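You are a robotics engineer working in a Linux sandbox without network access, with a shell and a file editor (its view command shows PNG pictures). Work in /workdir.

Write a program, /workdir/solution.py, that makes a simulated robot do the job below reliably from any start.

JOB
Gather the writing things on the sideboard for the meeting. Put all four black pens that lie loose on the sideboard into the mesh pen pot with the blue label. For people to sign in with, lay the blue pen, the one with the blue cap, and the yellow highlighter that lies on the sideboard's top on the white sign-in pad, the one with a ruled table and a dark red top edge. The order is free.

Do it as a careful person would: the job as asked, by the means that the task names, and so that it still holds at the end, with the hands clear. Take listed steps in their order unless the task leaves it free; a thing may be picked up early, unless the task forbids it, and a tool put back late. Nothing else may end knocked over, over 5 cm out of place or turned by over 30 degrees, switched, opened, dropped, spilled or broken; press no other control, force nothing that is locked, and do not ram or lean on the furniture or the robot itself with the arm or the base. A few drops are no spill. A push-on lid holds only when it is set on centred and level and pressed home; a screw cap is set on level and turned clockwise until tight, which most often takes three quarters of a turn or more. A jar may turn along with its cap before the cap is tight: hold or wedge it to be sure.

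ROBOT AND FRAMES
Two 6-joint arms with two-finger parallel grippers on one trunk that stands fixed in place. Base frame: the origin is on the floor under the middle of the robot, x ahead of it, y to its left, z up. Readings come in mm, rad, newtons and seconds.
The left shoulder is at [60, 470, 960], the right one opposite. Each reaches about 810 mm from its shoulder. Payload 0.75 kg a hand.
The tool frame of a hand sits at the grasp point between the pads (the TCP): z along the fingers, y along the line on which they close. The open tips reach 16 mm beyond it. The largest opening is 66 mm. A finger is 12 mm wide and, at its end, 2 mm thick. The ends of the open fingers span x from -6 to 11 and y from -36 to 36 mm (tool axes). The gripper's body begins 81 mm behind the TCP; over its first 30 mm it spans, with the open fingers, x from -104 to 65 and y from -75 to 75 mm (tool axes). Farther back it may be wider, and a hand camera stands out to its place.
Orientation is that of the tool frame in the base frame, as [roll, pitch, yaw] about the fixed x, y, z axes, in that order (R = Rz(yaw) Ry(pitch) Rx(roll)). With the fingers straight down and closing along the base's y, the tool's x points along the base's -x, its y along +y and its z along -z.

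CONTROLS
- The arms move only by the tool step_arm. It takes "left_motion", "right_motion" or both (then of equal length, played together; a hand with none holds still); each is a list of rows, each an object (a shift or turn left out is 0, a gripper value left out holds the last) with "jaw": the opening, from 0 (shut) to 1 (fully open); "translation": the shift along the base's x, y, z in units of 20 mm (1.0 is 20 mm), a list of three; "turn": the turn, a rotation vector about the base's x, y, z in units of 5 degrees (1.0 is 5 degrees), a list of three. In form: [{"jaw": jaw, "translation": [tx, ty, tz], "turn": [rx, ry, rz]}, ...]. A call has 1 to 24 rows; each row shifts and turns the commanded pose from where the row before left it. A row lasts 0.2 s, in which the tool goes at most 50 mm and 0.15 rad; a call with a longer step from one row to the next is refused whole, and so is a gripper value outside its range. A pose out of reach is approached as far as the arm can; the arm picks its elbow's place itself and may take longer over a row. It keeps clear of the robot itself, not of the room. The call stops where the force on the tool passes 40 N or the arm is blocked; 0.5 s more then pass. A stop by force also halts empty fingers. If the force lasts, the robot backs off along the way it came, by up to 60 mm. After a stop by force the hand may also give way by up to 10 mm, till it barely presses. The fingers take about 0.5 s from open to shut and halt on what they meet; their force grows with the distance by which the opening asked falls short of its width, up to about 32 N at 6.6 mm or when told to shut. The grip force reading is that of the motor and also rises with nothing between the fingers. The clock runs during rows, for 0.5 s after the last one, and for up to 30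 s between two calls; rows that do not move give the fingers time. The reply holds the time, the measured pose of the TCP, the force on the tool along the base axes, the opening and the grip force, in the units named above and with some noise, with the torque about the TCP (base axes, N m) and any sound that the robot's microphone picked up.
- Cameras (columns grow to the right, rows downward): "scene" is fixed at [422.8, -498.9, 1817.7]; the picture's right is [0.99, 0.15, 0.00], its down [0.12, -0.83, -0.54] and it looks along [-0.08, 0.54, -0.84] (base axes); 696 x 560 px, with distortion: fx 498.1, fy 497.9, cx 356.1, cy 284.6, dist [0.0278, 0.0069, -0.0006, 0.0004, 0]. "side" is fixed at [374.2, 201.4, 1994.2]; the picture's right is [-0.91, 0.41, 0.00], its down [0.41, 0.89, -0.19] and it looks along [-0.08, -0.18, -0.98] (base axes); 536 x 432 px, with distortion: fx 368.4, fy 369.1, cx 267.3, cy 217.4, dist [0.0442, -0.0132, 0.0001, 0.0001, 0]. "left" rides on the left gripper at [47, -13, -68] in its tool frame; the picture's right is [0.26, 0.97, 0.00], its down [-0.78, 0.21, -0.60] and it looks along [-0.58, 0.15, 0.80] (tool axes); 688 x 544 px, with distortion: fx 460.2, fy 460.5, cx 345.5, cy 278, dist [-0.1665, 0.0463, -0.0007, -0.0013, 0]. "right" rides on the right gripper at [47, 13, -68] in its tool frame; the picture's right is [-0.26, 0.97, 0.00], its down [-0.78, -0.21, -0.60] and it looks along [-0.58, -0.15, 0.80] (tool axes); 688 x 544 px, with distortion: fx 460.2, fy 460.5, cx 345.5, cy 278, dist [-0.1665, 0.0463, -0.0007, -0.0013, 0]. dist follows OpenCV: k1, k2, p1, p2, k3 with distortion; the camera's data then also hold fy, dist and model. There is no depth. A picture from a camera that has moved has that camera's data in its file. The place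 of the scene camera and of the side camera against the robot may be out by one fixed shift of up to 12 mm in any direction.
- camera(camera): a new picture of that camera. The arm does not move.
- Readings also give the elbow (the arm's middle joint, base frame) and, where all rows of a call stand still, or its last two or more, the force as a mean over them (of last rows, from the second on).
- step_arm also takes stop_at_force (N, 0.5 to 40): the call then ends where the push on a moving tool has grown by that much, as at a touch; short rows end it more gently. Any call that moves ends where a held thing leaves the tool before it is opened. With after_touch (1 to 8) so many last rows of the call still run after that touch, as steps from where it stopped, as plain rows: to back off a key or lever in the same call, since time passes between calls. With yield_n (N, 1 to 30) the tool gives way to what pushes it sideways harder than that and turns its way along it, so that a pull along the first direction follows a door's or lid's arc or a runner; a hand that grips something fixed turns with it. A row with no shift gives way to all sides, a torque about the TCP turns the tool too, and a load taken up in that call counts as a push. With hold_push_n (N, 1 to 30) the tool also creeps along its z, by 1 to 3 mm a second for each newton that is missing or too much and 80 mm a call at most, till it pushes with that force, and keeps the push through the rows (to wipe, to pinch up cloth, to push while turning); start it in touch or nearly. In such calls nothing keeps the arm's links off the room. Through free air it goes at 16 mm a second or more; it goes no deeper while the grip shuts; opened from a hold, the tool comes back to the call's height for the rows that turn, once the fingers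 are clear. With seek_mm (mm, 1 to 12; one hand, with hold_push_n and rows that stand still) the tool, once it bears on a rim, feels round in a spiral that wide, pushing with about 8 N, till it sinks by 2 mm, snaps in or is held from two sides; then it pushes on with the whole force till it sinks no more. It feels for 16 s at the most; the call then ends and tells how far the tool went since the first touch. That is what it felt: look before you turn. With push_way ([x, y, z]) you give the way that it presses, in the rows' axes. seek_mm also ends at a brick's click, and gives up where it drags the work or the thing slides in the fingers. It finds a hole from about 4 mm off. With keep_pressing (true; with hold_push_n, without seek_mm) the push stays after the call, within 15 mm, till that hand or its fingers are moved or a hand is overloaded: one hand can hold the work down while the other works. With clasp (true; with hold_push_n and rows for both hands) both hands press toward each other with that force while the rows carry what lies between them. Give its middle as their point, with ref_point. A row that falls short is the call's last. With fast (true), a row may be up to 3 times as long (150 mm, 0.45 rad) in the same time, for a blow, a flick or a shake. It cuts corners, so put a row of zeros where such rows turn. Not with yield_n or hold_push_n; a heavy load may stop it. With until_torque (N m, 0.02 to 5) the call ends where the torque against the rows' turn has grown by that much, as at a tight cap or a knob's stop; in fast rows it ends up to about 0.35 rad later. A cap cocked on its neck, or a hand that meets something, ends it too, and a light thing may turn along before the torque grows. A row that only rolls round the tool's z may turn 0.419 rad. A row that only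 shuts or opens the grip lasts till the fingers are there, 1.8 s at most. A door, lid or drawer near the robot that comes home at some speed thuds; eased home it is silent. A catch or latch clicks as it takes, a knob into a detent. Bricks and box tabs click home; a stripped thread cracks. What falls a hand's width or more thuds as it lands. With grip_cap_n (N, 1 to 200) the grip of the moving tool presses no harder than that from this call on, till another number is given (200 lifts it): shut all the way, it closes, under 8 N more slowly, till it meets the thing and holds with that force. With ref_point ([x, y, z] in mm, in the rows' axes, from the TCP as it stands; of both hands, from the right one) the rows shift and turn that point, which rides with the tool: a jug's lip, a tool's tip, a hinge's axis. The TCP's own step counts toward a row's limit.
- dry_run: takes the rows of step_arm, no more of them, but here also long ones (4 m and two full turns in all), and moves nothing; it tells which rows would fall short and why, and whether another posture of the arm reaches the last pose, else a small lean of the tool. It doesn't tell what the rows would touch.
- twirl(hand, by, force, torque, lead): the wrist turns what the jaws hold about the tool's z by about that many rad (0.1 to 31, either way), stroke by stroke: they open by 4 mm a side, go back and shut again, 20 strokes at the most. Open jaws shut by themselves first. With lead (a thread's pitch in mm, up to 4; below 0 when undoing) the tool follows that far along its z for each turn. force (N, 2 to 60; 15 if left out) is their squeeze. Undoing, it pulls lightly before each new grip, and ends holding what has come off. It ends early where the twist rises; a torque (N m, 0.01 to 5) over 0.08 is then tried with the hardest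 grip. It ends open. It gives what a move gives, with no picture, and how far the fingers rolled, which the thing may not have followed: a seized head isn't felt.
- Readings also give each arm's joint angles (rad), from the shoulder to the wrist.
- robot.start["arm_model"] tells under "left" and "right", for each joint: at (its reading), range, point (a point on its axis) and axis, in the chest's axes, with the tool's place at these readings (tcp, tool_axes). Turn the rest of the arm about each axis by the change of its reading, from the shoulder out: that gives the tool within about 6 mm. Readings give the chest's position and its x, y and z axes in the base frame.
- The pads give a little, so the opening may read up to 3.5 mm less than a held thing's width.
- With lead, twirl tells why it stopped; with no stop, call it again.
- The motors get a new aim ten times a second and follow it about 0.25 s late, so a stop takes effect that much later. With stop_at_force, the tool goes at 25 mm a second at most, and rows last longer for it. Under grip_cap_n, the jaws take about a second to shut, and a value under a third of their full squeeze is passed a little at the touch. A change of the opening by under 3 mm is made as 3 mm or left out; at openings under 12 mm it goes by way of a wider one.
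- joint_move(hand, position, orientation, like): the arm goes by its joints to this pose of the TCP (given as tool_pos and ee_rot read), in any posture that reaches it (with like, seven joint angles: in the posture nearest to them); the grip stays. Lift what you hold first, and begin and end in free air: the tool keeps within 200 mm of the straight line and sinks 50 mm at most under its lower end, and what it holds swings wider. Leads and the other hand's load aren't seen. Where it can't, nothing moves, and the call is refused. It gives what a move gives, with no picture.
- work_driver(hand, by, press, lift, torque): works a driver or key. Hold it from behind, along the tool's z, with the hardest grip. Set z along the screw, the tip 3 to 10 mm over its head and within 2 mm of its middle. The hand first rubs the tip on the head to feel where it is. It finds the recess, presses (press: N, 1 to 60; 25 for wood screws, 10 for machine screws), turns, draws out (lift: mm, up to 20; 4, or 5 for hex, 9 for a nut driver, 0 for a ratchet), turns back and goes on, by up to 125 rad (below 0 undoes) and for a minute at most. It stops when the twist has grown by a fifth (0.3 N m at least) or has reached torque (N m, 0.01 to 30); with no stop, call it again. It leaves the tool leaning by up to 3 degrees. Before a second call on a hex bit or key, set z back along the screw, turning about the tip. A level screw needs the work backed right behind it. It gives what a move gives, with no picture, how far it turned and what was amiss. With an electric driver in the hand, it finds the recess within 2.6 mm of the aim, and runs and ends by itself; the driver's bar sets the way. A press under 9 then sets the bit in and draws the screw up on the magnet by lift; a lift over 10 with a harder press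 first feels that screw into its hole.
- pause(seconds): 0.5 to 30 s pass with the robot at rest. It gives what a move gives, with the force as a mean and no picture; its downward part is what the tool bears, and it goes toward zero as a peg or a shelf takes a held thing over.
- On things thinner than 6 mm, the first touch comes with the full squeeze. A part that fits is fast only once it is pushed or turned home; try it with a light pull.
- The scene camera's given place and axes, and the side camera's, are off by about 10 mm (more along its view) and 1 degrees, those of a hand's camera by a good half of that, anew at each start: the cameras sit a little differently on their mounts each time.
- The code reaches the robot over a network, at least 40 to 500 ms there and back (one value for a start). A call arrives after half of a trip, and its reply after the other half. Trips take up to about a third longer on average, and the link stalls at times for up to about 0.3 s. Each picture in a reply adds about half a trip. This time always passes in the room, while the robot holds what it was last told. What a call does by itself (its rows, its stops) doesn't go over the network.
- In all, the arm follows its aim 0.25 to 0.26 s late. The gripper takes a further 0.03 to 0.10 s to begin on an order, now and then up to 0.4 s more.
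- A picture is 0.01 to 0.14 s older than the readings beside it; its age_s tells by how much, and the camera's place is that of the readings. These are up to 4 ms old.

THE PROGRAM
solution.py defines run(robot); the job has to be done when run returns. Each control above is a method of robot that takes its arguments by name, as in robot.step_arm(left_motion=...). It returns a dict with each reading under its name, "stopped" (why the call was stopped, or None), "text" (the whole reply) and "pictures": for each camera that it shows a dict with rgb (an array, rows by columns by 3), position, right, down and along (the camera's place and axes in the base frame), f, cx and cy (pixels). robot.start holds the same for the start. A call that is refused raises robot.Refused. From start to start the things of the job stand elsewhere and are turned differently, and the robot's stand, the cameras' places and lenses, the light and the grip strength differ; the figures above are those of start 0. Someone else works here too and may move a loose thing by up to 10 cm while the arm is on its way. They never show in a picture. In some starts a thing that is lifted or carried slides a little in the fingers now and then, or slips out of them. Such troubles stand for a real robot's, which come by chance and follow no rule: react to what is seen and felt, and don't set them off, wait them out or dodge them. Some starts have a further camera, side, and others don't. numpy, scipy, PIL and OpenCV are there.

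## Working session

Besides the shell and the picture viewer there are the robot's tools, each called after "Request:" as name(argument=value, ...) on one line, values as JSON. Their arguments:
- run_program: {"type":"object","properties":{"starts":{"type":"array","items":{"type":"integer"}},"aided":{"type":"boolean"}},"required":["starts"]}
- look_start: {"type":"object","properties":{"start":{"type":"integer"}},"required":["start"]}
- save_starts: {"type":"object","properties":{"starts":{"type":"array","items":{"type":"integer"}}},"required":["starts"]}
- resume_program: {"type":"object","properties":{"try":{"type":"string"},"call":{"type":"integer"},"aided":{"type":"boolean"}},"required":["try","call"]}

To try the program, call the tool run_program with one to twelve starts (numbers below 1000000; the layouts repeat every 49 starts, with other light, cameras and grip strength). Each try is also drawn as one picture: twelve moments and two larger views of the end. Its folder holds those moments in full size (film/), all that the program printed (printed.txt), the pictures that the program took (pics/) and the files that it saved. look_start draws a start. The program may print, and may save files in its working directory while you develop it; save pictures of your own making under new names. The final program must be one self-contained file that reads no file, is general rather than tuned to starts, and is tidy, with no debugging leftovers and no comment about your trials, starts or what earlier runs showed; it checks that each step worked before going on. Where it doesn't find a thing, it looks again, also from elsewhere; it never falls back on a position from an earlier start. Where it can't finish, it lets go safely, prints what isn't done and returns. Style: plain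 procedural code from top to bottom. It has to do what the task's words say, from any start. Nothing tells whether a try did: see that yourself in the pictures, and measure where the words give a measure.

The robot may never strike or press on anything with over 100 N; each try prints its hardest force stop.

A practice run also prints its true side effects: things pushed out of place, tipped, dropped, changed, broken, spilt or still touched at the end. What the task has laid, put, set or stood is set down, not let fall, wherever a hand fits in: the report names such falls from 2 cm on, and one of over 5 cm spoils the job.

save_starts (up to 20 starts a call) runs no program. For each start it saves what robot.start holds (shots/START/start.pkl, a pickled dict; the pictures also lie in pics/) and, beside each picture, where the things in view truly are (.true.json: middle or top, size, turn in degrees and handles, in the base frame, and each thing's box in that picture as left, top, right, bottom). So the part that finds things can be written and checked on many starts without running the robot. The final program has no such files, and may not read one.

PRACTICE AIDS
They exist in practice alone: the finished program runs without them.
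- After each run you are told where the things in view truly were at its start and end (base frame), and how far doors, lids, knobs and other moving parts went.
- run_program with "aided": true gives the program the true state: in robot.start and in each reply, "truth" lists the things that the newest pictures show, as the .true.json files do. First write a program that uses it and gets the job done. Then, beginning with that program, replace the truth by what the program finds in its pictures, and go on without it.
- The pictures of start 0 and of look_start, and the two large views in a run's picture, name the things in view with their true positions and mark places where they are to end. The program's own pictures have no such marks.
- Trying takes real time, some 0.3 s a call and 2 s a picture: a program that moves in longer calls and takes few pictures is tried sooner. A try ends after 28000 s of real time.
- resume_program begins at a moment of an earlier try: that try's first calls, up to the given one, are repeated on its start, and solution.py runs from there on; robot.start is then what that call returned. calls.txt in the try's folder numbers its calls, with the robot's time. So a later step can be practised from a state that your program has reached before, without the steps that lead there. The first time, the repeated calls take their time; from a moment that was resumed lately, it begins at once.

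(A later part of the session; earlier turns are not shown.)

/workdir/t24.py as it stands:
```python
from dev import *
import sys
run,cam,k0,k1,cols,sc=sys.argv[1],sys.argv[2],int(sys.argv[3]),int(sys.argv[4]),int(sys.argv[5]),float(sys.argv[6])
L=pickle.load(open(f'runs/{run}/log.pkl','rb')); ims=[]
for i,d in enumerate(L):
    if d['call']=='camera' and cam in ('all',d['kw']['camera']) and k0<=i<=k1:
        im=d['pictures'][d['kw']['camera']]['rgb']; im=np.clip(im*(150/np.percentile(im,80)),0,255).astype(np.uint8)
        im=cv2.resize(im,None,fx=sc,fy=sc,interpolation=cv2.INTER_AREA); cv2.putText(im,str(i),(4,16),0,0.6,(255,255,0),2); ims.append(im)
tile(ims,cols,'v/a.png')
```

Request:
run_program(starts=[1,4,16], aided=true)

```text
start 1: the program ran to its end; ended at 508 s after 206 calls; force stops 4, the hardest at 48 N; side effects: none; picture: runs/009_start1/film.png
truly, at the start (base frame, mm): gel pen middle [530.0, -276.0, 905.0], turned 88.0 degrees; blue-labelled pen pot middle [464.0, -361.0, 949.0], turned 98.0 degrees; gel pen middle [519.0, -261.0, 905.0], turned 90.0 degrees; gel pen middle [499.0, -237.0, 905.0], turned 90.0 degrees; gel pen middle [513.0, -225.0, 905.0], turned 91.0 degrees; gel pen middle [447.0, 47.0, 905.0], turned -90.0 degrees; sign-in pad middle [560.0, -71.0, 904.0], turned -90.0 degrees; highlighter middle [441.0, 347.0, 908.0], turned -90.0 degrees; highlighter cap middle [393.0, 347.0, 909.0], turned -90.0 degrees; start key middle [562.0, 551.0, 919.0], slid to -0.0 (shut 0.0, open 2.0); second key middle [562.0, 570.0, 919.0], slid to -0.0 (shut 0.0, open 2.0); minute key middle [562.0, 588.0, 919.0], slid to -0.0 (shut 0.0, open 2.0); digital timer middle [570.0, 570.0, 909.0], turned -90.0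 degrees; pen cap middle [561.0, -237.0, 906.0], turned 90.0 degrees; pen cap middle [384.0, 47.0, 906.0], turned -90.0 degrees; pen cap middle [575.0, -224.0, 906.0], turned 91.0 degrees
truly, at the end (base frame, mm): gel pen middle [510.0, -118.0, 913.0], turned 60.0 degrees; blue-labelled pen pot middle [464.0, -361.0, 949.0], turned 98.0 degrees; gel pen middle [499.0, -54.0, 913.0], turned 90.0 degrees; gel pen middle [499.0, -237.0, 905.0], turned 91.0 degrees; gel pen middle [513.0, -225.0, 905.0], turned 91.0 degrees; gel pen middle [447.0, 47.0, 905.0], turned -90.0 degrees; sign-in pad middle [560.0, -71.0, 904.0], turned -90.0 degrees; highlighter middle [441.0, 347.0, 908.0], turned -90.0 degrees; highlighter cap middle [393.0, 347.0, 909.0], turned -90.0 degrees; printed paper slip middle [467.0, -558.0, 881.0], its own corners [[450.0, -533.0, 880.0], [450.0, -583.0, 880.0], [484.0, -583.0, 880.0], [484.0, -533.0, 880.0]], 100% lying open
truly, parts that move: start key slides from 0 (shut) to 2 (open) mm: -0 at the start, -0 to -0 on the way, -0 at the end; second key slides from 0 (shut) to 2 (open) mm: -0 at the start, -0 to -0 on the way, -0 at the end; minute key slides from 0 (shut) to 2 (open) mm: -0 at the start, -0 to -0 on the way, -0 at the end; left drawer slides from 0 (shut) to 230 (open) mm: 36 at the start, 36 to 36 on the way, 36 at the end; middle drawer slides from 0 (shut) to 230 (open) mm: 0 at the start, 0 to 0 on the way, 0 at the end
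Trying again, as the right arm was stopped in row 4 (right hand): the force on the tool passed its limit at 40 N (the readings are from after the stop); the commanded pose is now the measured one.
Trying again, as the right arm was stopped in row 3 (right hand): the force on the tool passed its limit at 40 N (the readings are from after the stop); the commanded pose is now the measured one.
Trying again, as the right arm was stopped in row 5 (right hand): the force on the tool passed its limit at 40 N (the readings are from after the stop); the commanded pose is now the measured one.
Trying again, as the right arm was stopped in row 3 (right hand): the force on the tool passed its limit at 48 N (the readings are from after the stop); the commanded pose is now the measured one.
Trying again, as the black pen isn't where it was.
Trying again, as the black pen isn't where it was.
Trying again, as the black pen isn't where it was.
Trying again, as the black pen isn't where it was.
Trying again, as the black pen isn't where it was.
Trying again, as the black pen isn't where it was.
Trying again, as the black pen isn't where it was.
Trying again, as the black pen isn't where it was.
Trying again, as the black pen isn't where it was.
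Trying again, as the black pen isn't where it was.
Trying again, as the black pen isn't where it was.
Trying again, as the black pen isn't where it was.
Trying again, as the black pen isn't where it was.
Trying again, as the black pen isn't where it was.
Trying again, as the black pen isn't where it was.
Trying again, as the black pen isn't where it was.
Trying again, as the black pen isn't where it was.
Not done: the blue pen isn't on the pad; the highlighter isn't on the pad; 4 of the black pens weren't put into the pot.

start 4: the program ran to its end; ended at 7 s after 4 calls; force stops 0; side effects: none; picture: runs/009_start4/film.png
truly, at the start (base frame, mm): gel pen middle [580.0, -326.0, 905.0], turned 88.0 degrees; blue-labelled pen pot middle [504.0, -427.0, 949.0], turned -59.0 degrees; gel pen middle [569.0, -311.0, 905.0], turned 90.0 degrees; gel pen middle [549.0, -287.0, 905.0], turned 90.0 degrees; gel pen middle [563.0, -275.0, 905.0], turned 91.0 degrees; gel pen middle [497.0, -3.0, 905.0], turned -90.0 degrees; sign-in pad middle [610.0, -121.0, 904.0], turned -90.0 degrees; highlighter middle [491.0, 297.0, 908.0], turned -90.0 degrees; highlighter cap middle [443.0, 297.0, 909.0], turned -90.0 degrees; start key middle [612.0, 501.0, 919.0], slid to -0.0 (shut 0.0, open 2.0); second key middle [612.0, 520.0, 919.0], slid to -0.0 (shut 0.0, open 2.0); minute key middle [612.0, 538.0, 919.0], slid to -0.0 (shut 0.0, open 2.0); digital timer middle [620.0, 520.0, 909.0], turned -90.0 degrees; left drawer middle [543.0, 484.0, 788.0], slid to 36.0 (shut 0.0, open 230.0)
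truly, at the end (base frame, mm): gel pen middle [580.0, -326.0, 905.0], turned 88.0 degrees; blue-labelled pen pot middle [504.0, -427.0, 949.0], turned -59.0 degrees; gel pen middle [569.0, -311.0, 905.0], turned 90.0 degrees; gel pen middle [549.0, -287.0, 905.0], turned 90.0 degrees; gel pen middle [563.0, -275.0, 905.0], turned 91.0 degrees; gel pen middle [497.0, -3.0, 905.0], turned -90.0 degrees; sign-in pad middle [610.0, -121.0, 904.0], turned -90.0 degrees; highlighter middle [491.0, 297.0, 908.0], turned -90.0 degrees; highlighter cap middle [443.0, 297.0, 909.0], turned -90.0 degrees; printed paper slip middle [517.0, -608.0, 881.0], its own corners [[500.0, -583.0, 880.0], [500.0, -633.0, 880.0], [534.0, -633.0, 880.0], [534.0, -583.0, 880.0]], 100% lying open
truly, parts that move: start key slides from 0 (shut) to 2 (open) mm: -0 at the start, -0 to -0 on the way, -0 at the end; second key slides from 0 (shut) to 2 (open) mm: -0 at the start, -0 to -0 on the way, -0 at the end; minute key slides from 0 (shut) to 2 (open) mm: -0 at the start, -0 to -0 on the way, -0 at the end; left drawer slides from 0 (shut) to 230 (open) mm: 36 at the start, 36 to 36 on the way, 36 at the end
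Giving up, as the left arm can't look at the pad.
Not done: the blue pen isn't on the pad; the highlighter isn't on the pad; 4 of the black pens weren't put into the pot.

start 16: the program ran to its end; ended at 466 s after 235 calls; force stops 0; side effects: none; picture: runs/009_start16/film.png
truly, at the start (base frame, mm): gel pen middle [480.0, -326.0, 905.0], turned 88.0 degrees; blue-labelled pen pot middle [400.0, -398.0, 949.0], turned -95.0 degrees; gel pen middle [469.0, -311.0, 905.0], turned 90.0 degrees; gel pen middle [449.0, -287.0, 905.0], turned 90.0 degrees; gel pen middle [463.0, -275.0, 905.0], turned 91.0 degrees; gel pen middle [397.0, -3.0, 905.0], turned -90.0 degrees; sign-in pad middle [510.0, -121.0, 904.0], turned -90.0 degrees; highlighter middle [391.0, 297.0, 908.0], turned -90.0 degrees; highlighter cap middle [343.0, 297.0, 909.0], turned -90.0 degrees; start key middle [512.0, 501.0, 919.0], slid to -0.0 (shut 0.0, open 2.0); second key middle [512.0, 520.0, 919.0], slid to -0.0 (shut 0.0, open 2.0); minute key middle [512.0, 539.0, 919.0], slid to -0.0 (shut 0.0, open 2.0); pen cap middle [511.0, -287.0, 906.0], turned 90.0 degrees; guest sign middle [577.0, -451.0, 1029.0], turned -90.0 degrees; pen cap middle [614.0, -250.0, 1015.0], turned -92.0 degrees; digital timer middle [520.0, 520.0, 909.0], turned -90.0 degrees
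truly, at the end (base frame, mm): gel pen middle [483.0, -190.0, 913.0], turned -91.0 degrees; blue-labelled pen pot middle [400.0, -398.0, 949.0], turned -95.0 degrees; gel pen middle [483.0, -175.0, 913.0], turned 86.0 degrees; gel pen middle [420.0, -410.0, 976.0], turned 99.0 degrees; gel pen middle [482.0, -211.0, 913.0], turned -91.0 degrees; gel pen middle [509.0, -148.0, 913.0], turned 76.0 degrees; sign-in pad middle [510.0, -121.0, 904.0], turned -90.0 degrees; highlighter middle [509.0, -107.0, 916.0], turned -135.0 degrees; pen cap middle [396.0, -395.0, 920.0], turned 99.0 degrees; guest sign middle [577.0, -451.0, 1029.0], turned -90.0 degrees; printed paper slip middle [417.0, -608.0, 881.0], its own corners [[400.0, -583.0, 880.0], [400.0, -633.0, 880.0], [434.0, -633.0, 880.0], [434.0, -583.0, 880.0]], 100% lying open; chair sign middle [577.0, -451.0, 1014.0], turned -90.0 degrees; start key middle [512.0, 501.0, 919.0], slid to -0.0 (shut 0.0, open 2.0); observer sign middle [577.0, -451.0, 998.0], turned -90.0 degrees; second key middle [512.0, 520.0, 919.0], slid to -0.0 (shut 0.0, open 2.0); minute key middle [512.0, 539.0, 919.0], slid to -0.0 (shut 0.0, open 2.0)
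truly, parts that move: start key slides from 0 (shut) to 2 (open) mm: -0 at the start, -0 to -0 on the way, -0 at the end; second key slides from 0 (shut) to 2 (open) mm: -0 at the start, -0 to -0 on the way, -0 at the end; minute key slides from 0 (shut) to 2 (open) mm: -0 at the start, -0 to -0 on the way, -0 at the end; left drawer slides from 0 (shut) to 230 (open) mm: 36 at the start, 36 to 36 on the way, 36 at the end; middle drawer slides from 0 (shut) to 230 (open) mm: 0 at the start, 0 to 0 on the way, 0 at the end
Trying again, as the black pen isn't in the fingers.
Trying again, as the black pen isn't where it was.
Trying again, as the black pen isn't where it was.
Trying again, as the highlighter isn't where it was.
Trying again, as the blue pen isn't where it was.
Not done: the blue pen isn't on the pad; the highlighter isn't on the pad; 3 of the black pens weren't put into the pot.
```

```bash
cd /workdir && grep -v "   pots" runs/009_start1/out.txt | cut -c1-230 | sed -n '1,125p'
```

```text
[0 t0] true pad [560.0, -71.0, 904.0]
[0 t0]       TRUE gel pen [ -30 -205    5] y88 t90; blue-labelled  [ -96 -290   49] y98 t0; gel pen [ -41 -190    5] y90 t90; gel pen [ -61 -166    5] y90 t90; gel pen [ -47 -154    5] y91 t90; gel pen [-113  118    5] y-90 t90; s
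[3 t0]       TRUE guest sign [  67 -330  129] y-90 t0
[3 t5]    move right [-332.1 -415.9  300. ] err [-1.9 -1.2  1.8] dq [-20   2  -8  12  13 -12] F [9 1 9] open 66.1
[4 t9]    move left [-150.   129.3  183.7] err [ -0.6  -1.8 -10.2] dq [  0   4  26  -8 -20  -1] F [-14  20 -10] open 66.1
[6 t12]    move left [-252.9  113.7  196.7] err [ 0.   1.4 -3.5] dq [-4 14 -9 12 23  2] F [ 10 -21   7] open 66.1
[8 t16]    move left [-176.9  103.4  175.6] err [2.7 2.5 0.2] dq [  1  -2   2  17  -1 -28] F [ 2 -3  7] open 66.1
[10 t19]    move left [-259.7  126.6  180.4] err [-0.2 -0.9  1.4] dq [-3 -2  1  4 -6 -6] F [ 10 -15   6] open 66.1
[12 t23]    move left [-282.9   14.   180.4] err [-0.3  0.6 -2.8] dq [-9  7  3 27  8 -4] F [ -6  27 -12] open 66.1
[14 t26]    move left [-297.3   29.8  155.4] err [-0.3 -0.4  0. ] dq [  4   3 -11 -14   5  13] F [ -5  33 -13] open 66.1
[16 t30]    move left [-182.2  123.2  257. ] err [ -1.4   1.6 -40.7] dq [  1  33  73  -3  29 -28] F [ -2   1 -10] open 66.1
[17 t30] CALIBRATED left True 7 [-0.01  0.    0.    0.05 -0.01  0.02 -3.58 16.8  -0.21  1.37  1.08  1.57  3.89  2.91  5.63 -0.    0.   -0.01]
[18 t36]    move left [-332.1  524.1  300. ] err [-0.7  6.6 19.9] dq [ 71  22 -92 -34  55  57] F [10 -2 12] open 66.1
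[19 t36]       TRUE gel pen [ 137 -133   63] y-92 t34; black pen pot [ 143 -148   49] y-90 t0
[19 t40]    move right [-154.8  -78.3  205. ] err [  1.2   6.6 -10.9] dq [  5  15  12   5 -23  -1] F [-14 -19 -10] open 66.1
[21 t45]    move right [-138.6  -33.1  223.7] err [ 2.5  1.2 -0.3] dq [  8  35 -65 -24  40  12] F [-21 -19 -17] open 66.1
[23 t49]    move right [-115.9  -65.3  148. ] err [-2.9 -2.8 -7.1] dq [-5  6 10 10 15  0] F [18 14  7] open 66.1
[25 t49]       TRUE chair sign [  67 -330  114] y-90 t0; observer sign [  67 -330   98] y-90 t0
[25 t54]    move right [-108.8 -165.7  183. ] err [1.8 0.3 5.1] dq [-26  34 -69  57  74 -49] F [16 12  8] open 66.1
[27 t59]    move right [-254.9   -0.8  219.6] err [-3.9  1.8  3.4] dq [  20   56 -100  -21  118   -6] F [ -5 -16 -11] open 66.1
[29 t62]    move right [-275.2   70.8  173.8] err [-1.5  0.2 -1.2] dq [ 3 -3  9  2 -4  4] F [ -5 -27 -11] open 66.1
[31 t62]       TRUE pink tape roll [-109 -250 -160] y-90 t0
[31 t66]    move right [-274.5  -97.   177.8] err [-1.2 -1.2  0.4] dq [-5 -7  5 14 -2 -4] F [ 6 13  6] open 66.1
[32 t66] CALIBRATED right True 7 [-0.01 -0.   -0.01  0.04  0.01 -0.01 -1.5  10.18  1.31  1.59  3.4   4.63  0.64 -4.52  2.63  0.01 -0.01  0.01]
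[33 t71]    move right [-332.1 -415.9  300. ] err [ 1.6 -2.7 11.2] dq [-42  20 -56  26  30 -19] F [ 2  2 -8] open 66.1
[34 t76]    move left [-226.   134.8  261.4] err [  1.8  -6.3 -11.8] dq [ -6  18  14  -2 -24  -2] F [-12  13  -9] open 66.1
[35 t76] POTS [array([ -94., -290.]), array([ 144., -148.])]
[36 t82]    move left [-192.2   85.6  133.7] err [-0.1  2.1  1.9] dq [ -8  15 -29  27  36  12] F [-14  27 -12] open 66.1
[37 t82]   notice left blue  1.09 [-114.   119.1    4.7] 180 known 1
[38 t89]    move left [-332.1  524.1  300. ] err [-5.2 -1.9  5.3] dq [  4 -14 -11 -17  11  -9] F [ 9 -2 10] open 66.1
[39 t94]    move right [-168.7  -16.3  155.6] err [ -1.7   2.7 -18.4] dq [ 13  21  27 -17 -16   3] F [-13 -20  -8] open 66.1
[40 t94]   notice right blue  1.02 [-113.5  117.5    4.7] 180 known 1
[41 t100]    move right [-332.1 -415.9  300. ] err [-5.   4.9  3.8] dq [ -4 -10  -7  30  15  13] F [ 9  2 10] open 66.1
[42 t104]    move left [-137.9  235.6  174.3] err [  1.8  -5.1 -12.9] dq [-10  12  25  12 -33  -6] F [-16  15  -9] open 66.1
[43 t104]   notice left  known 1
[44 t110]    move left [-332.1  524.1  300. ] err [-4.5 -2.1  3.8] dq [  8  -5 -11 -22  18  -4] F [ 9 -2 12] open 66.1
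[45 t114]    move right [-139.8 -146.3  173.9] err [  2.    4.6 -11.3] dq [ 12  17  12 -13 -22   9] F [-15 -12  -7] open 66.1
[46 t114]   notice right black 1.10 [ -44.5 -155.3    4.7] 1|black 1.08 [ -59.  -167.5    4.7] 0|black 1.02 [ -38.5 -191.     4.7] 0|black 0.88 [ -28.8 -206.3    4.7] -3 known 5
[47 t120]    move right [-332.1 -415.9  300. ] err [-6.3  3.3  3.2] dq [ -7 -16  -2  23  14   5] F [10  1  9] open 66.1
[48 t123]    move left [-137.9  349.9  222.8] err [  2.5  -4.8 -10.1] dq [-14   7  27  14 -31  -2] F [-18  12 -12] open 66.1
[49 t125]    move left [-137.9  349.9  165.4] err [-0.8 -0.8 -3.5] dq [ 0  3  8 -5 -4 -5] F [ 18 -13   9] open 66.1
[50 t125]   notice left highl 1.00 [-121.   420.2    8. ] -0 known 6
[50 t125] PLAN ('right', 'black 0.88 [ -28.8 -206.3    4.7] -3', 'pad', 'black 0.88 [-55.6 -44.8  12.7] -30', -0.08, 69.5, array([180.,  15., -11.]))
[51 t129]    move left [-138.8  349.1  222.8] err [0.4 1.6 2.7] dq [ 3 -1 -8  3  5 -1] F [-18  12 -16] open 66.1
[52 t132]    move left [-332.1  524.1  300. ] err [-2.5  1.   4.5] dq [ 13  -5 -14  -8  11   3] F [ 8 -2 10] open 66.1
[53 t132]       TRUE staff sign [  68 -330   83] y-90 t0; speaker sign [  68 -330   67] y-90 t0; minute taker s [  68 -330   51] y-90 t0
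[54 t138]       TRUE guest sign [  91 -328  129] y-90 t0; chair sign [  91 -328  113] y-90 t0; observer sign [  90 -328   98] y-90 t0; staff sign [  90 -328   82] y-90 t0; speaker sign [  90 -328   67] y-90 t0
[54 t138]    ! stopped in row 4 (right hand): the force on the tool passed its limit at 40 N (the readings are from after the stop); the commanded pose is now the measured one []
[54 t139] PRINT Trying again, as the right arm was stopped in row 4 (right hand): the force on the tool passed its limit at 40 N (the readings are from after the stop); the commanded pose is now the measured one.
[54 t139] PLAN ('right', 'black 0.88 [ -28.8 -206.3    4.7] -3', 'pad', 'black 0.88 [-55.6 -44.8  12.7] -30', -0.08, 69.5, array([180.,  15., -11.]))
[55 t139]    ! stopped in row 3 (right hand): the force on the tool passed its limit at 40 N (the readings are from after the stop); the commanded pose is now the measured one []
[55 t142] PRINT Trying again, as the right arm was stopped in row 3 (right hand): the force on the tool passed its limit at 40 N (the readings are from after the stop); the commanded pose is now the measured one.
[55 t142] PLAN ('right', 'black 0.88 [ -28.8 -206.3    4.7] -3', 'pad', 'black 0.88 [-55.6 -44.8  12.7] -30', -0.08, 69.5, array([180.,  15., -11.]))
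[56 t142]    ! stopped in row 5 (right hand): the force on the tool passed its limit at 40 N (the readings are from after the stop); the commanded pose is now the measured one []
[56 t145] PRINT Trying again, as the right arm was stopped in row 5 (right hand): the force on the tool passed its limit at 40 N (the readings are from after the stop); the commanded pose is now the measured one.
[56 t145] PLAN ('right', 'black 0.88 [ -28.8 -206.3    4.7] -3', 'pad', 'black 0.88 [-55.6 -44.8  12.7] -30', -0.08, 69.5, array([180.,  15., -11.]))
[57 t147]    move right [   7.3 -236.2   88.8] err [-0.1 -6.5 33.6] dq [ -8 -58 -10 -10   5  59] F [-2 -3 27] open 66.1
[58 t147]   notice right black 0.74 [ -63.8 -166.8    4.7] 1|black 0.65 [ -44.  -189.1    4.7] 3|black 0.64 [ -33.8 -205.5    4.7] -2 known 5
[59 t147]    ! stopped in row 3 (right hand): the force on the tool passed its limit at 48 N (the readings are from after the stop); the commanded pose is now the measured one []
[60 t151]    jaw right 22.3 22.4 0.0
[61 t153]    move right [   4.8 -243.2  151.8] err [ 0.1  1.1 -0.6] dq [  0  11 -17   6  11   4] F [-29  -6 -12] open 22.4
[61 t153] PRINT Trying again, as the right arm was stopped in row 3 (right hand): the force on the tool passed its limit at 48 N (the readings are from after the stop); the commanded pose is now the measured one.
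[63 t161]    move right [-139.8 -146.3  173.9] err [ 1.6 -0.6 -4.1] dq [ -1  30 -31  -5  36  -6] F [20 14  9] open 66.1
[64 t161]   notice right black 1.10 [ -59.5 -167.5    4.7] 0|black 1.09 [ -44.5 -155.3    4.7] 1|black 1.03 [ -39.  -191.     4.7] 0|black 0.98 [ -28.3 -205.5    4.7] -2 known 6
[64 t161] PLAN ('right', 'black 0.98 [ -28.3 -205.5    4.7] -2', 'pad', 'black 0.98 [-55.6 -44.8  12.7] -30', -0.09, 69.5, array([180.,  15., -11.]))
[66 t172]    move right [   8.3 -234.7  102.7] err [-3.2 -3.6  1.5] dq [   0  137 -260    1  206   29] F [-27  -6  -8] open 66.1
[67 t172]       TRUE staff sign [  89 -332   82] y-88 t0; observer sign [  89 -332   98] y-88 t0; speaker sign [  89 -332   67] y-88 t0; chair sign [  90 -332  114] y-88 t0
[67 t173]    move right [   8.3 -234.7   88.8] err [-0.7  1.7 -6.5] dq [  2   3  17   4 -12  -6] F [32 10  8] open 66.1
[68 t173]   notice right black 1.00 [ -35.4 -206.     4.7] -2|black 0.85 [ -65.9 -167.2    4.7] 0|black 0.84 [ -53.1 -153.1    4.7] 2|black 0.73 [ -46.3 -190.9    4.7] 0 known 6
[69 t173]       TRUE minute taker s [  89 -332   51] y-88 t0
[69 t177]    move right [ -33.5 -210.3   47.9] err [-4.6 -1.9 -0.9] dq [ 0 -8 19 -2  6  2] F [29  9  2] open 16.0
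[70 t179]    move right [ -33.5 -210.3   38.9] err [1.6 0.7 3.1] dq [  0 -13  10   0 -18   7] F [0 0 4] open 16.0
[71 t180]    move right [ -33.5 -210.3   30.9] err [ 0.2 -0.4  2.3] dq [ 1 -8  5 -4 -5 -5] F [1 0 4] open 16.0
[72 t182]    move right [ -33.5 -210.3   16.4] err [-0.   0.2  3. ] dq [-1 -3 -4  4  6 -2] F [ 7  2 12] open 16.0
[73 t183]    jaw right 0 8.7 21.7
[74 t183]       TRUE gel pen [ -29 -207   29] y88 t90
[74 t185]    move right [ -33.1 -211.    43.9] err [ 0.3  0.1 -1.6] dq [  1  10 -11  -1   9   2] F [-7 -1 -7] open 8.7
[75 t185]       TRUE gel pen [ -28 -207   46] y88 t90
[75 t187]    move right [ -32.8 -210.9   57.8] err [1.3 0.  1.9] dq [  0   3 -12  -2   6  -3] F [-10  -3  -8] open 8.7
[76 t187]       TRUE gel pen [-49 -47  40] y59 t88
[76 t189]    move right [-55.1 -48.   57.8] err [ 1.8  0.8 -4.5] dq [ 12  16 -21 -35   5  12] F [-22 -15  -4] open 8.7
[77 t189]       TRUE gel pen [-51 -49  30] y60 t90
[77 t190]    move right [-55.1 -48.   53.9] err [ -0.2  -1.7 -11.3] dq [-2 15  8 -1 -2  7] F [27 18  2] open 8.7
[78 t192]    move right [-55.1 -48.   42.9] err [-1.6  0.4  1.1] dq [ 1 -1 -1  2  6 -4] F [30 20  4] open 8.7
[79 t192]       TRUE gel pen [-53 -48  18] y60 t90
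[79 t194]    move right [-55.1 -48.   33.9] err [-2.  -0.9 -3.1] dq [  1  -7  22  -1 -10  -3] F [10  8  2] open 8.7
[80 t194]       TRUE gel pen [-50 -47  18] y60 t90
[80 t195]    move right [-55.1 -48.   25.4] err [ 0.5 -0.1  5.2] dq [-2 -8 -1  4  2 -2] F [13  9  4] open 8.7
[81 t195]       TRUE gel pen [-50 -47  13] y60 t90
[81 t196]    jaw right 17.4 17.9 0.1
[82 t198]    move right [-54.5 -48.3  75.3] err [-0.1  0.1 12.5] dq [  1 -12 -19  -1  12   9] F [-27 -17  -8] open 17.9
[83 t200]    move right [-37.1 -87.8  96.8] err [ 1.6  0.3 -9.5] dq [ -1  14   6   1 -10  -8] F [29 18  6] open 66.1
[84 t200]   notice right  known 5
[84 t200] PRINT Trying again, as the black pen isn't where it was.
[85 t200]       TRUE guest sign [  90 -332  129] y-88 t0
[86 t208]    move right [-139.8 -146.3  173.9] err [0.  0.9 8.9] dq [  12  103 -184  -24  188   -7] F [17 12  6] open 66.1
[87 t208]   notice right black 1.13 [ -59.  -167.4    4.7] 0|black 1.11 [ -44.5 -155.3    4.7] 1|black 1.03 [ -39.  -191.     4.7] 0 known 5
[88 t212]    move right [-139.8 -256.3  173.9] err [ 2.1 -0.8  5.9] dq [-12  -5 -13  16   1  -9] F [17  8  8] open 66.1
[89 t212]   notice right black 1.13 [ -37.5 -190.5    4.7] 0 known 5
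[90 t217]    move right [-168.7  -16.3  155.6] err [-4.   0.8 -1.8] dq [ 15  -5  17 -19  -4   9] F [-13 -18  -8] open 66.1
[91 t217]   notice right blue  1.16 [-110.9  117.3    4.7] 180|black 0.76 [-47.8 -47.9  12.7] -29 known 6
[91 t217] PLAN ('right', 'black 1.13 [ -37.5 -190.5    4.7] 0', 'pad', 'black 1.13 [-56.5  16.   12.7] 0', -1.02, 51.5, array([  0.,  38., -20.]))
[92 t222]    move right [-116.6 -153.2   73.8] err [-1.4 -2.  -6.3] dq [ -2  -4  27   0 -23   0] F [13 16  0] open 66.1
[93 t222]   notice right black 1.11 [ -44.  -156.9    4.7] 1|black 1.09 [ -37.  -192.5    4.7] 0|black 1.08 [ -58.  -169.5    4.7] 0 known 6
[94 t225]    move right [ -57.6 -187.6   48.1] err [-0.3  0.3  0.5] dq [ -5  -8   5  15 -15 -19] F [13 13 -2] open 19.8
[95 t227]    move right [ -57.6 -187.6   39.1] err [-0.8 -0.5  2.3] dq [ 2 -7  7 -9 -1 14] F [2 1 6] open 19.8
[96 t229]    move right [ -57.6 -187.6   31.1] err [ 0.1 -0.5  0. ] dq [-1 -1  2  0 -2 -2] F [-1  1  6] open 19.8
[97 t230]    move right [ -57.6 -187.6   16.6] err [ 1.3 -0.1  3.6] dq [ -2  -4  -7   4   5 -10] F [1 1 8] open 19.4
[98 t232]    jaw right 0 8.4 22.7
[99 t232]       TRUE gel pen [ -42 -189   26] y90 t90
[99 t234]    move right [ -56.3 -187.6   44. ] err [-1.2  0.6 -4. ] dq [ 3 10 -4  5  8 -1] F [ 2  2 -8] open 8.4
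[100 t234]       TRUE gel pen [ -42 -188   43] y90 t90
[100 t235]    move right [ -57.5 -187.1   57.2] err [0.3 1.  0.1] dq [ 0  0 -1  0 -3  1] F [ 1 -1 -9] open 8.4
[101 t235]       TRUE gel pen [-61  17  42] y90 t88
[101 t238]    move right [-77.1  20.9  57.2] err [ 0.2 -0.5 -1.8] dq [  4   0  15 -21  -7  15] F [-15 -26  -4] open 8.4
[102 t239]    move right [-77.1  20.9  54.1] err [ 0.7 -0.6 -0.4] dq [-2  4 -7  4  4 -3] F [-15 -24  -2] open 8.4
[103 t239]       TRUE gel pen [-62  18  27] y91 t89
[103 t241]    move right [-77.1  20.9  43.1] err [-0.5  0.3 -2.9] dq [ 2  2  7 -3 -5 -3] F [0 1 6] open 8.4
[104 t241]       TRUE gel pen [-62  17  17] y90 t89
[104 t242]    move right [-77.1  20.9  34.1] err [-0.5 -0.3 -4.1] dq [ 1  4  7 -1 -4  5] F [-5 -8  2] open 8.4
[105 t244]    move right [-77.1  20.9  25.6] err [ 0.7 -0.3  2.5] dq [-1 -1 -7  2  5 -5] F [2 5 5] open 8.4
[106 t244]       TRUE gel pen [-61  17  13] y90 t90
[106 t245]    jaw right 17.4 17.1 0.1
[107 t247]    move right [-76.3  20.5  72. ] err [-0.9  0.4 -7.2] dq [  0  19 -16   8  13   1] F [ 0 -1 -7] open 17.5
[108 t249]    move right [-148.1   36.4   75.6] err [1.3 0.9 1.8] dq [  2  14 -29  -8  20   2] F [16 28  4] open 66.1
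```

```bash
cd /workdir && grep -v "   pots\|   move" runs/009_start16/out.txt | cut -c1-250 | grep -v "jaw" | sed -n '1,140p'; python t24.py 009_start16 all 50 300 5 0.55
```

```text
[0 t0] true pad [510.0, -121.0, 904.0]
[0 t0]       TRUE gel pen [ -30 -205    5] y88 t90; blue-labelled  [-110 -277   49] y-95 t0; gel pen [ -41 -190    5] y90 t90; gel pen [ -61 -166    5] y90 t90; gel pen [ -47 -154    5] y91 t90; gel pen [-113  118    5] y-90 t90; sign-in pad [0 0 4] 
[3 t0]       TRUE chair sign [  67 -330  114] y-90 t0
[17 t24] CALIBRATED left True 7 [ 0.   -0.    0.   -0.    0.03  0.    4.57 24.22  1.94  2.19  3.51  4.12  0.73  0.55 -6.83 -0.01  0.01  0.  ]
[18 t24]       TRUE observer sign [  67 -330   98] y-90 t0; staff sign [  67 -330   83] y-90 t0
[19 t30]       TRUE gel pen [ 137 -133   63] y-92 t34; black pen pot [ 143 -148   49] y-90 t0
[21 t34]       TRUE speaker sign [  67 -330   67] y-90 t0
[31 t51]       TRUE pink tape roll [-109 -250 -160] y-90 t0
[32 t54] CALIBRATED right True 7 [ 0.02  0.    0.   -0.07  0.03  0.    4.9  18.56  0.47  0.55  2.33  1.49  3.14  0.09  1.46 -0.   -0.01  0.  ]
[35 t63] POTS [array([-110., -276.]), array([ 144., -148.])]
[37 t69]   notice left blue  0.99 [-112.5  120.5    4.7] 180 known 1
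[40 t79]   notice right  known 1
[43 t88]   notice left blue  0.92 [-110.5  122.2    4.7] 179|highl 1.00 [-121.7  420.6    8. ] 1 known 2
[46 t97]   notice right black 1.14 [ -40.  -189.9    4.7] 0|black 1.07 [ -60.  -166.4    4.7] 0|black 1.03 [ -46.  -154.4    4.7] 1|black 0.89 [ -29.8 -204.9    4.7] -2 known 6
[46 t97] PLAN ('right', 'black 1.03 [ -46.  -154.4    4.7] 1', 'pad', 'black 1.03 [-31.5 -80.   12.7] 0', 0.69, 69.5, array([180.,   0.,   0.]))
[49 t107]   notice right black 0.61 [ -64.4 -166.8    4.7] 1|black 0.59 [ -34.5 -205.     4.7] -2|black 0.55 [ -50.5 -154.8    4.7] 2 known 6
[50 t107]       TRUE minute taker s [  67 -330   51] y-90 t0
[53 t112]       TRUE gel pen [ -61 -177    5] y-91 t90
[55 t115]       TRUE gel pen [ -46 -152   31] y91 t90
[56 t116]       TRUE gel pen [ -45 -152   47] y90 t90
[57 t118]       TRUE gel pen [-30 -79  49] y90 t90
[58 t119]       TRUE gel pen [-27 -82  40] y90 t90
[59 t120]       TRUE gel pen [-30 -79  29] y89 t90
[60 t122]       TRUE gel pen [-29 -80  23] y90 t90
[61 t123]       TRUE gel pen [-29 -81  13] y89 t90
[65 t128]   notice right black 0.62 [-33.3 -82.9  12.7] -3 known 6
[65 t128] PLAN ('right', 'black 1.14 [ -40.  -189.9    4.7] 0', 'pad', 'black 1.14 [-31.5 -48.   12.7] 0', 0.67, 69.5, array([180.,  15.,   0.]))
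[67 t132]   notice right black 1.00 [ -45.  -190.4    4.7] 0|black 0.82 [ -33.8 -205.     4.7] -3 known 5
[72 t138]       TRUE gel pen [ -41 -186    5] y88 t90; gel pen [ -61 -149    5] y91 t90
[73 t140]       TRUE gel pen [ -41 -182    5] y88 t90
[74 t143] PRINT Trying again, as the black pen isn't in the fingers.
[77 t150]   notice right black 1.03 [ -59.5 -149.3    4.7] 2|black 1.02 [ -40.  -183.2    4.7] -1|black 0.96 [ -28.5 -207.2    4.7] -2 known 6
[77 t150] PLAN ('right', 'black 1.02 [ -40.  -183.2    4.7] -1', 'pad', 'black 1.02 [-31.5 -48.   12.7] 0', 0.72, 69.5, array([180.,  15.,   0.]))
[80 t160]   notice right black 0.99 [ -33.7 -207.3    4.7] -2|black 0.81 [ -45.  -183.5    4.7] -0|black 0.53 [ -64.7 -150.1    4.7] 2 known 6
[86 t168]       TRUE gel pen [ -41 -183   28] y89 t91
[87 t170]       TRUE gel pen [ -40 -183   48] y89 t91
[88 t171]       TRUE gel pen [-27 -50  47] y89 t90
[89 t173]       TRUE gel pen [-27 -48  38] y89 t90
[90 t174]       TRUE gel pen [-28 -48  30] y90 t91
[91 t176]       TRUE gel pen [-27 -51  19] y90 t91
[92 t177]       TRUE gel pen [-27 -50  15] y90 t90
[96 t183]   notice right  known 6
[96 t183] PRINT Trying again, as the black pen isn't where it was.
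[99 t191]   notice right black 1.03 [ -60.  -149.8    4.7] 2|black 0.99 [ -28.5 -207.3    4.7] -2 known 5
[101 t194]   notice right black 1.16 [ -28.5 -208.3    4.7] -2 known 5
[103 t198]   notice right  known 4
[106 t209]   notice left blue  0.98 [-110.5  120.     4.7] 180 known 4
[108 t212]   notice left blue  0.80 [-114.5  122.2    4.7] 179|highl 1.00 [-124.6  421.4    8. ] -0 known 4
[110 t216]   notice left highl 1.00 [-122.6  423.1    8. ] -0 known 4
[114 t222]       TRUE eraser [ -66  521 -143] y-70 t0
[114 t222]   notice left  known 4
[117 t230]   notice right black 1.04 [ -28.5 -206.3    4.7] -2 known 4
[119 t233]   notice right  known 4
[121 t237]   notice right black 0.89 [ -28.  -205.4    4.7] 0|black 0.87 [-24.5 -49.8  12.7] 1 known 5
[124 t248]   notice left blue  0.90 [-109.5  120.5    4.7] 180 known 5
[126 t251]   notice left  known 5
[128 t254]   notice left  known 5
[130 t257]   notice left  known 5
[133 t265]   notice right black 1.04 [ -60.  -150.1    4.7] 2|black 0.96 [ -29.  -207.2    4.7] -1 known 5
[135 t268]   notice right black 1.04 [ -29.5 -209.4    4.7] -2|black 0.51 [ -60.  -150.4    4.7] 3 known 5
[137 t272]   notice right  known 4
[140 t283]   notice left blue  1.10 [-111.5  119.5    4.7] 180 known 4
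[142 t286]   notice left highl 1.00 [-124.4  420.3    8. ] -0 known 4
[144 t290]   notice left highl 1.00 [-123.7  421.8    8. ] 0 known 4
[146 t293]   notice left  known 4
[146 t293] PLAN ('right', 'black 1.04 [ -29.5 -209.4    4.7] -2', 'pad', 'black 1.04 [-31.5 -80.   12.7] 0', 0.68, 69.5, array([180.,  15.,   0.]))
[151 t306]   notice right black 0.88 [ -34.7 -207.2    4.7] 0 known 4
[157 t314]       TRUE gel pen [ -30 -207   27] y89 t90
[158 t316]       TRUE gel pen [ -29 -207   46] y89 t90
[159 t317]       TRUE gel pen [-27 -82  45] y89 t89
[165 t325]       TRUE gel pen [-27 -70  13] y-89 t90; gel pen [-28 -89  13] y-91 t90
[167 t328]   notice right black 0.63 [-29.4 -81.3  12.7] -12 known 5
[167 t328] PLAN ('right', 'black 0.00 [-31.5 -80.   12.7] 0', 'pot', 'black 0.00 [-103.3 -264.    85.3] 180', 0.77, 17, array([ 0., 35.,  0.]))
[171 t341]   notice right black 0.88 [ -59.8 -149.2    4.7] 2 known 3
[171 t341] PRINT Trying again, as the black pen isn't where it was.
[171 t341] PLAN ('right', 'black 0.88 [ -59.8 -149.2    4.7] 2', 'pot', 'black 0.88 [-100.4 -266.1   85.3] 165', 0.57, 17, array([  0.,  35., -11.]))
[173 t344]   notice right black 0.94 [ -58.3 -148.7    4.7] 2 known 3
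[176 t347]       TRUE pink binding c [-109 -307 -159] y-94 t0
[179 t351]       TRUE gel pen [ -61 -150   30] y90 t89
[180 t353]       TRUE gel pen [ -80 -245  181] y-52 t155
[181 t358]       TRUE gel pen [ -86 -267  205] y-39 t161
[183 t360]       TRUE gel pen [ -94 -266  149] y-36 t165
[184 t362]       TRUE gel pen [ -97 -265  110] y-36 t165
[185 t364]       TRUE gel pen [ -97 -266   90] y-37 t164
[186 t365]       TRUE gel pen [ -90 -289   76] y99 t152
[187 t368] PLAN ('left', 'highl 1.00 [-123.7  421.8    8. ] 0', 'pad', 'highl 1.00 [ 0. 16. 16.] -45', 0.26, 49.0, array([ 0., 45.,  0.]))
[191 t379]   notice left highl 1.00 [-120.8  424.3    8. ] 0 known 2
[197 t387]       TRUE highlighter [-119  417   35] y-90 t90; highlighter ca [-167  416   36] y-90 t90
[198 t388]       TRUE highlighter [-2 14 22] y-134 t88; highlighter ca [-36  47  23] y-134 t88
[199 t392]       TRUE highlighter [-1 12 25] y-135 t89; highlighter ca [-35  46  26] y-135 t89
[200 t394]       TRUE highlighter [-2 13 17] y-135 t89; highlighter ca [-36  47  17] y-135 t89
[205 t401]   notice left  known 1
[205 t401] PRINT Trying again, as the highlighter isn't where it was.
[205 t401] PLAN ('right', 'blue  1.10 [-111.5  119.5    4.7] 180', 'pad', 'blue  1.10 [ 6.5  0.  12.7] -180', 0.92, 69.5, array([  0., -12.,   0.]))
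[210 t417]   notice right blue  1.00 [-115.   119.     4.7] 180 known 1
[216 t424]       TRUE gel pen [-115  120   32] y-90 t89
[217 t426]       TRUE gel pen [-114  120   40] y-90 t89
[218 t427]       TRUE gel pen [ 7  0 41] y-90 t89
[220 t430]       TRUE gel pen [ 4 -2 30] y-90 t90
[222 t433]       TRUE gel pen [ 8  2 28] y-90 t91
[223 t434]       TRUE gel pen [ 9 -4 27] y8 t100; highlighter [ 2 16 16] y-135 t90; highlighter ca [-33  50  16] y-134 t90
[224 t436]       TRUE gel pen [-27 -54  13] y86 t90; gel pen [ -1 -27  13] y76 t90
[226 t439]   notice right highl 1.00 [-6.8 18.9 16. ] -44 known 1
[226 t439] PRINT Trying again, as the blue pen isn't where it was.
[226 t439] PLAN None
[229 t447]   notice right  known 1
[233 t458]   notice left  known 0
[233 t458] PLAN None
[235 t466] PRINT Not done: the blue pen isn't on the pad; the highlighter isn't on the pad; 3 of the black pens weren't put into the pot.
```

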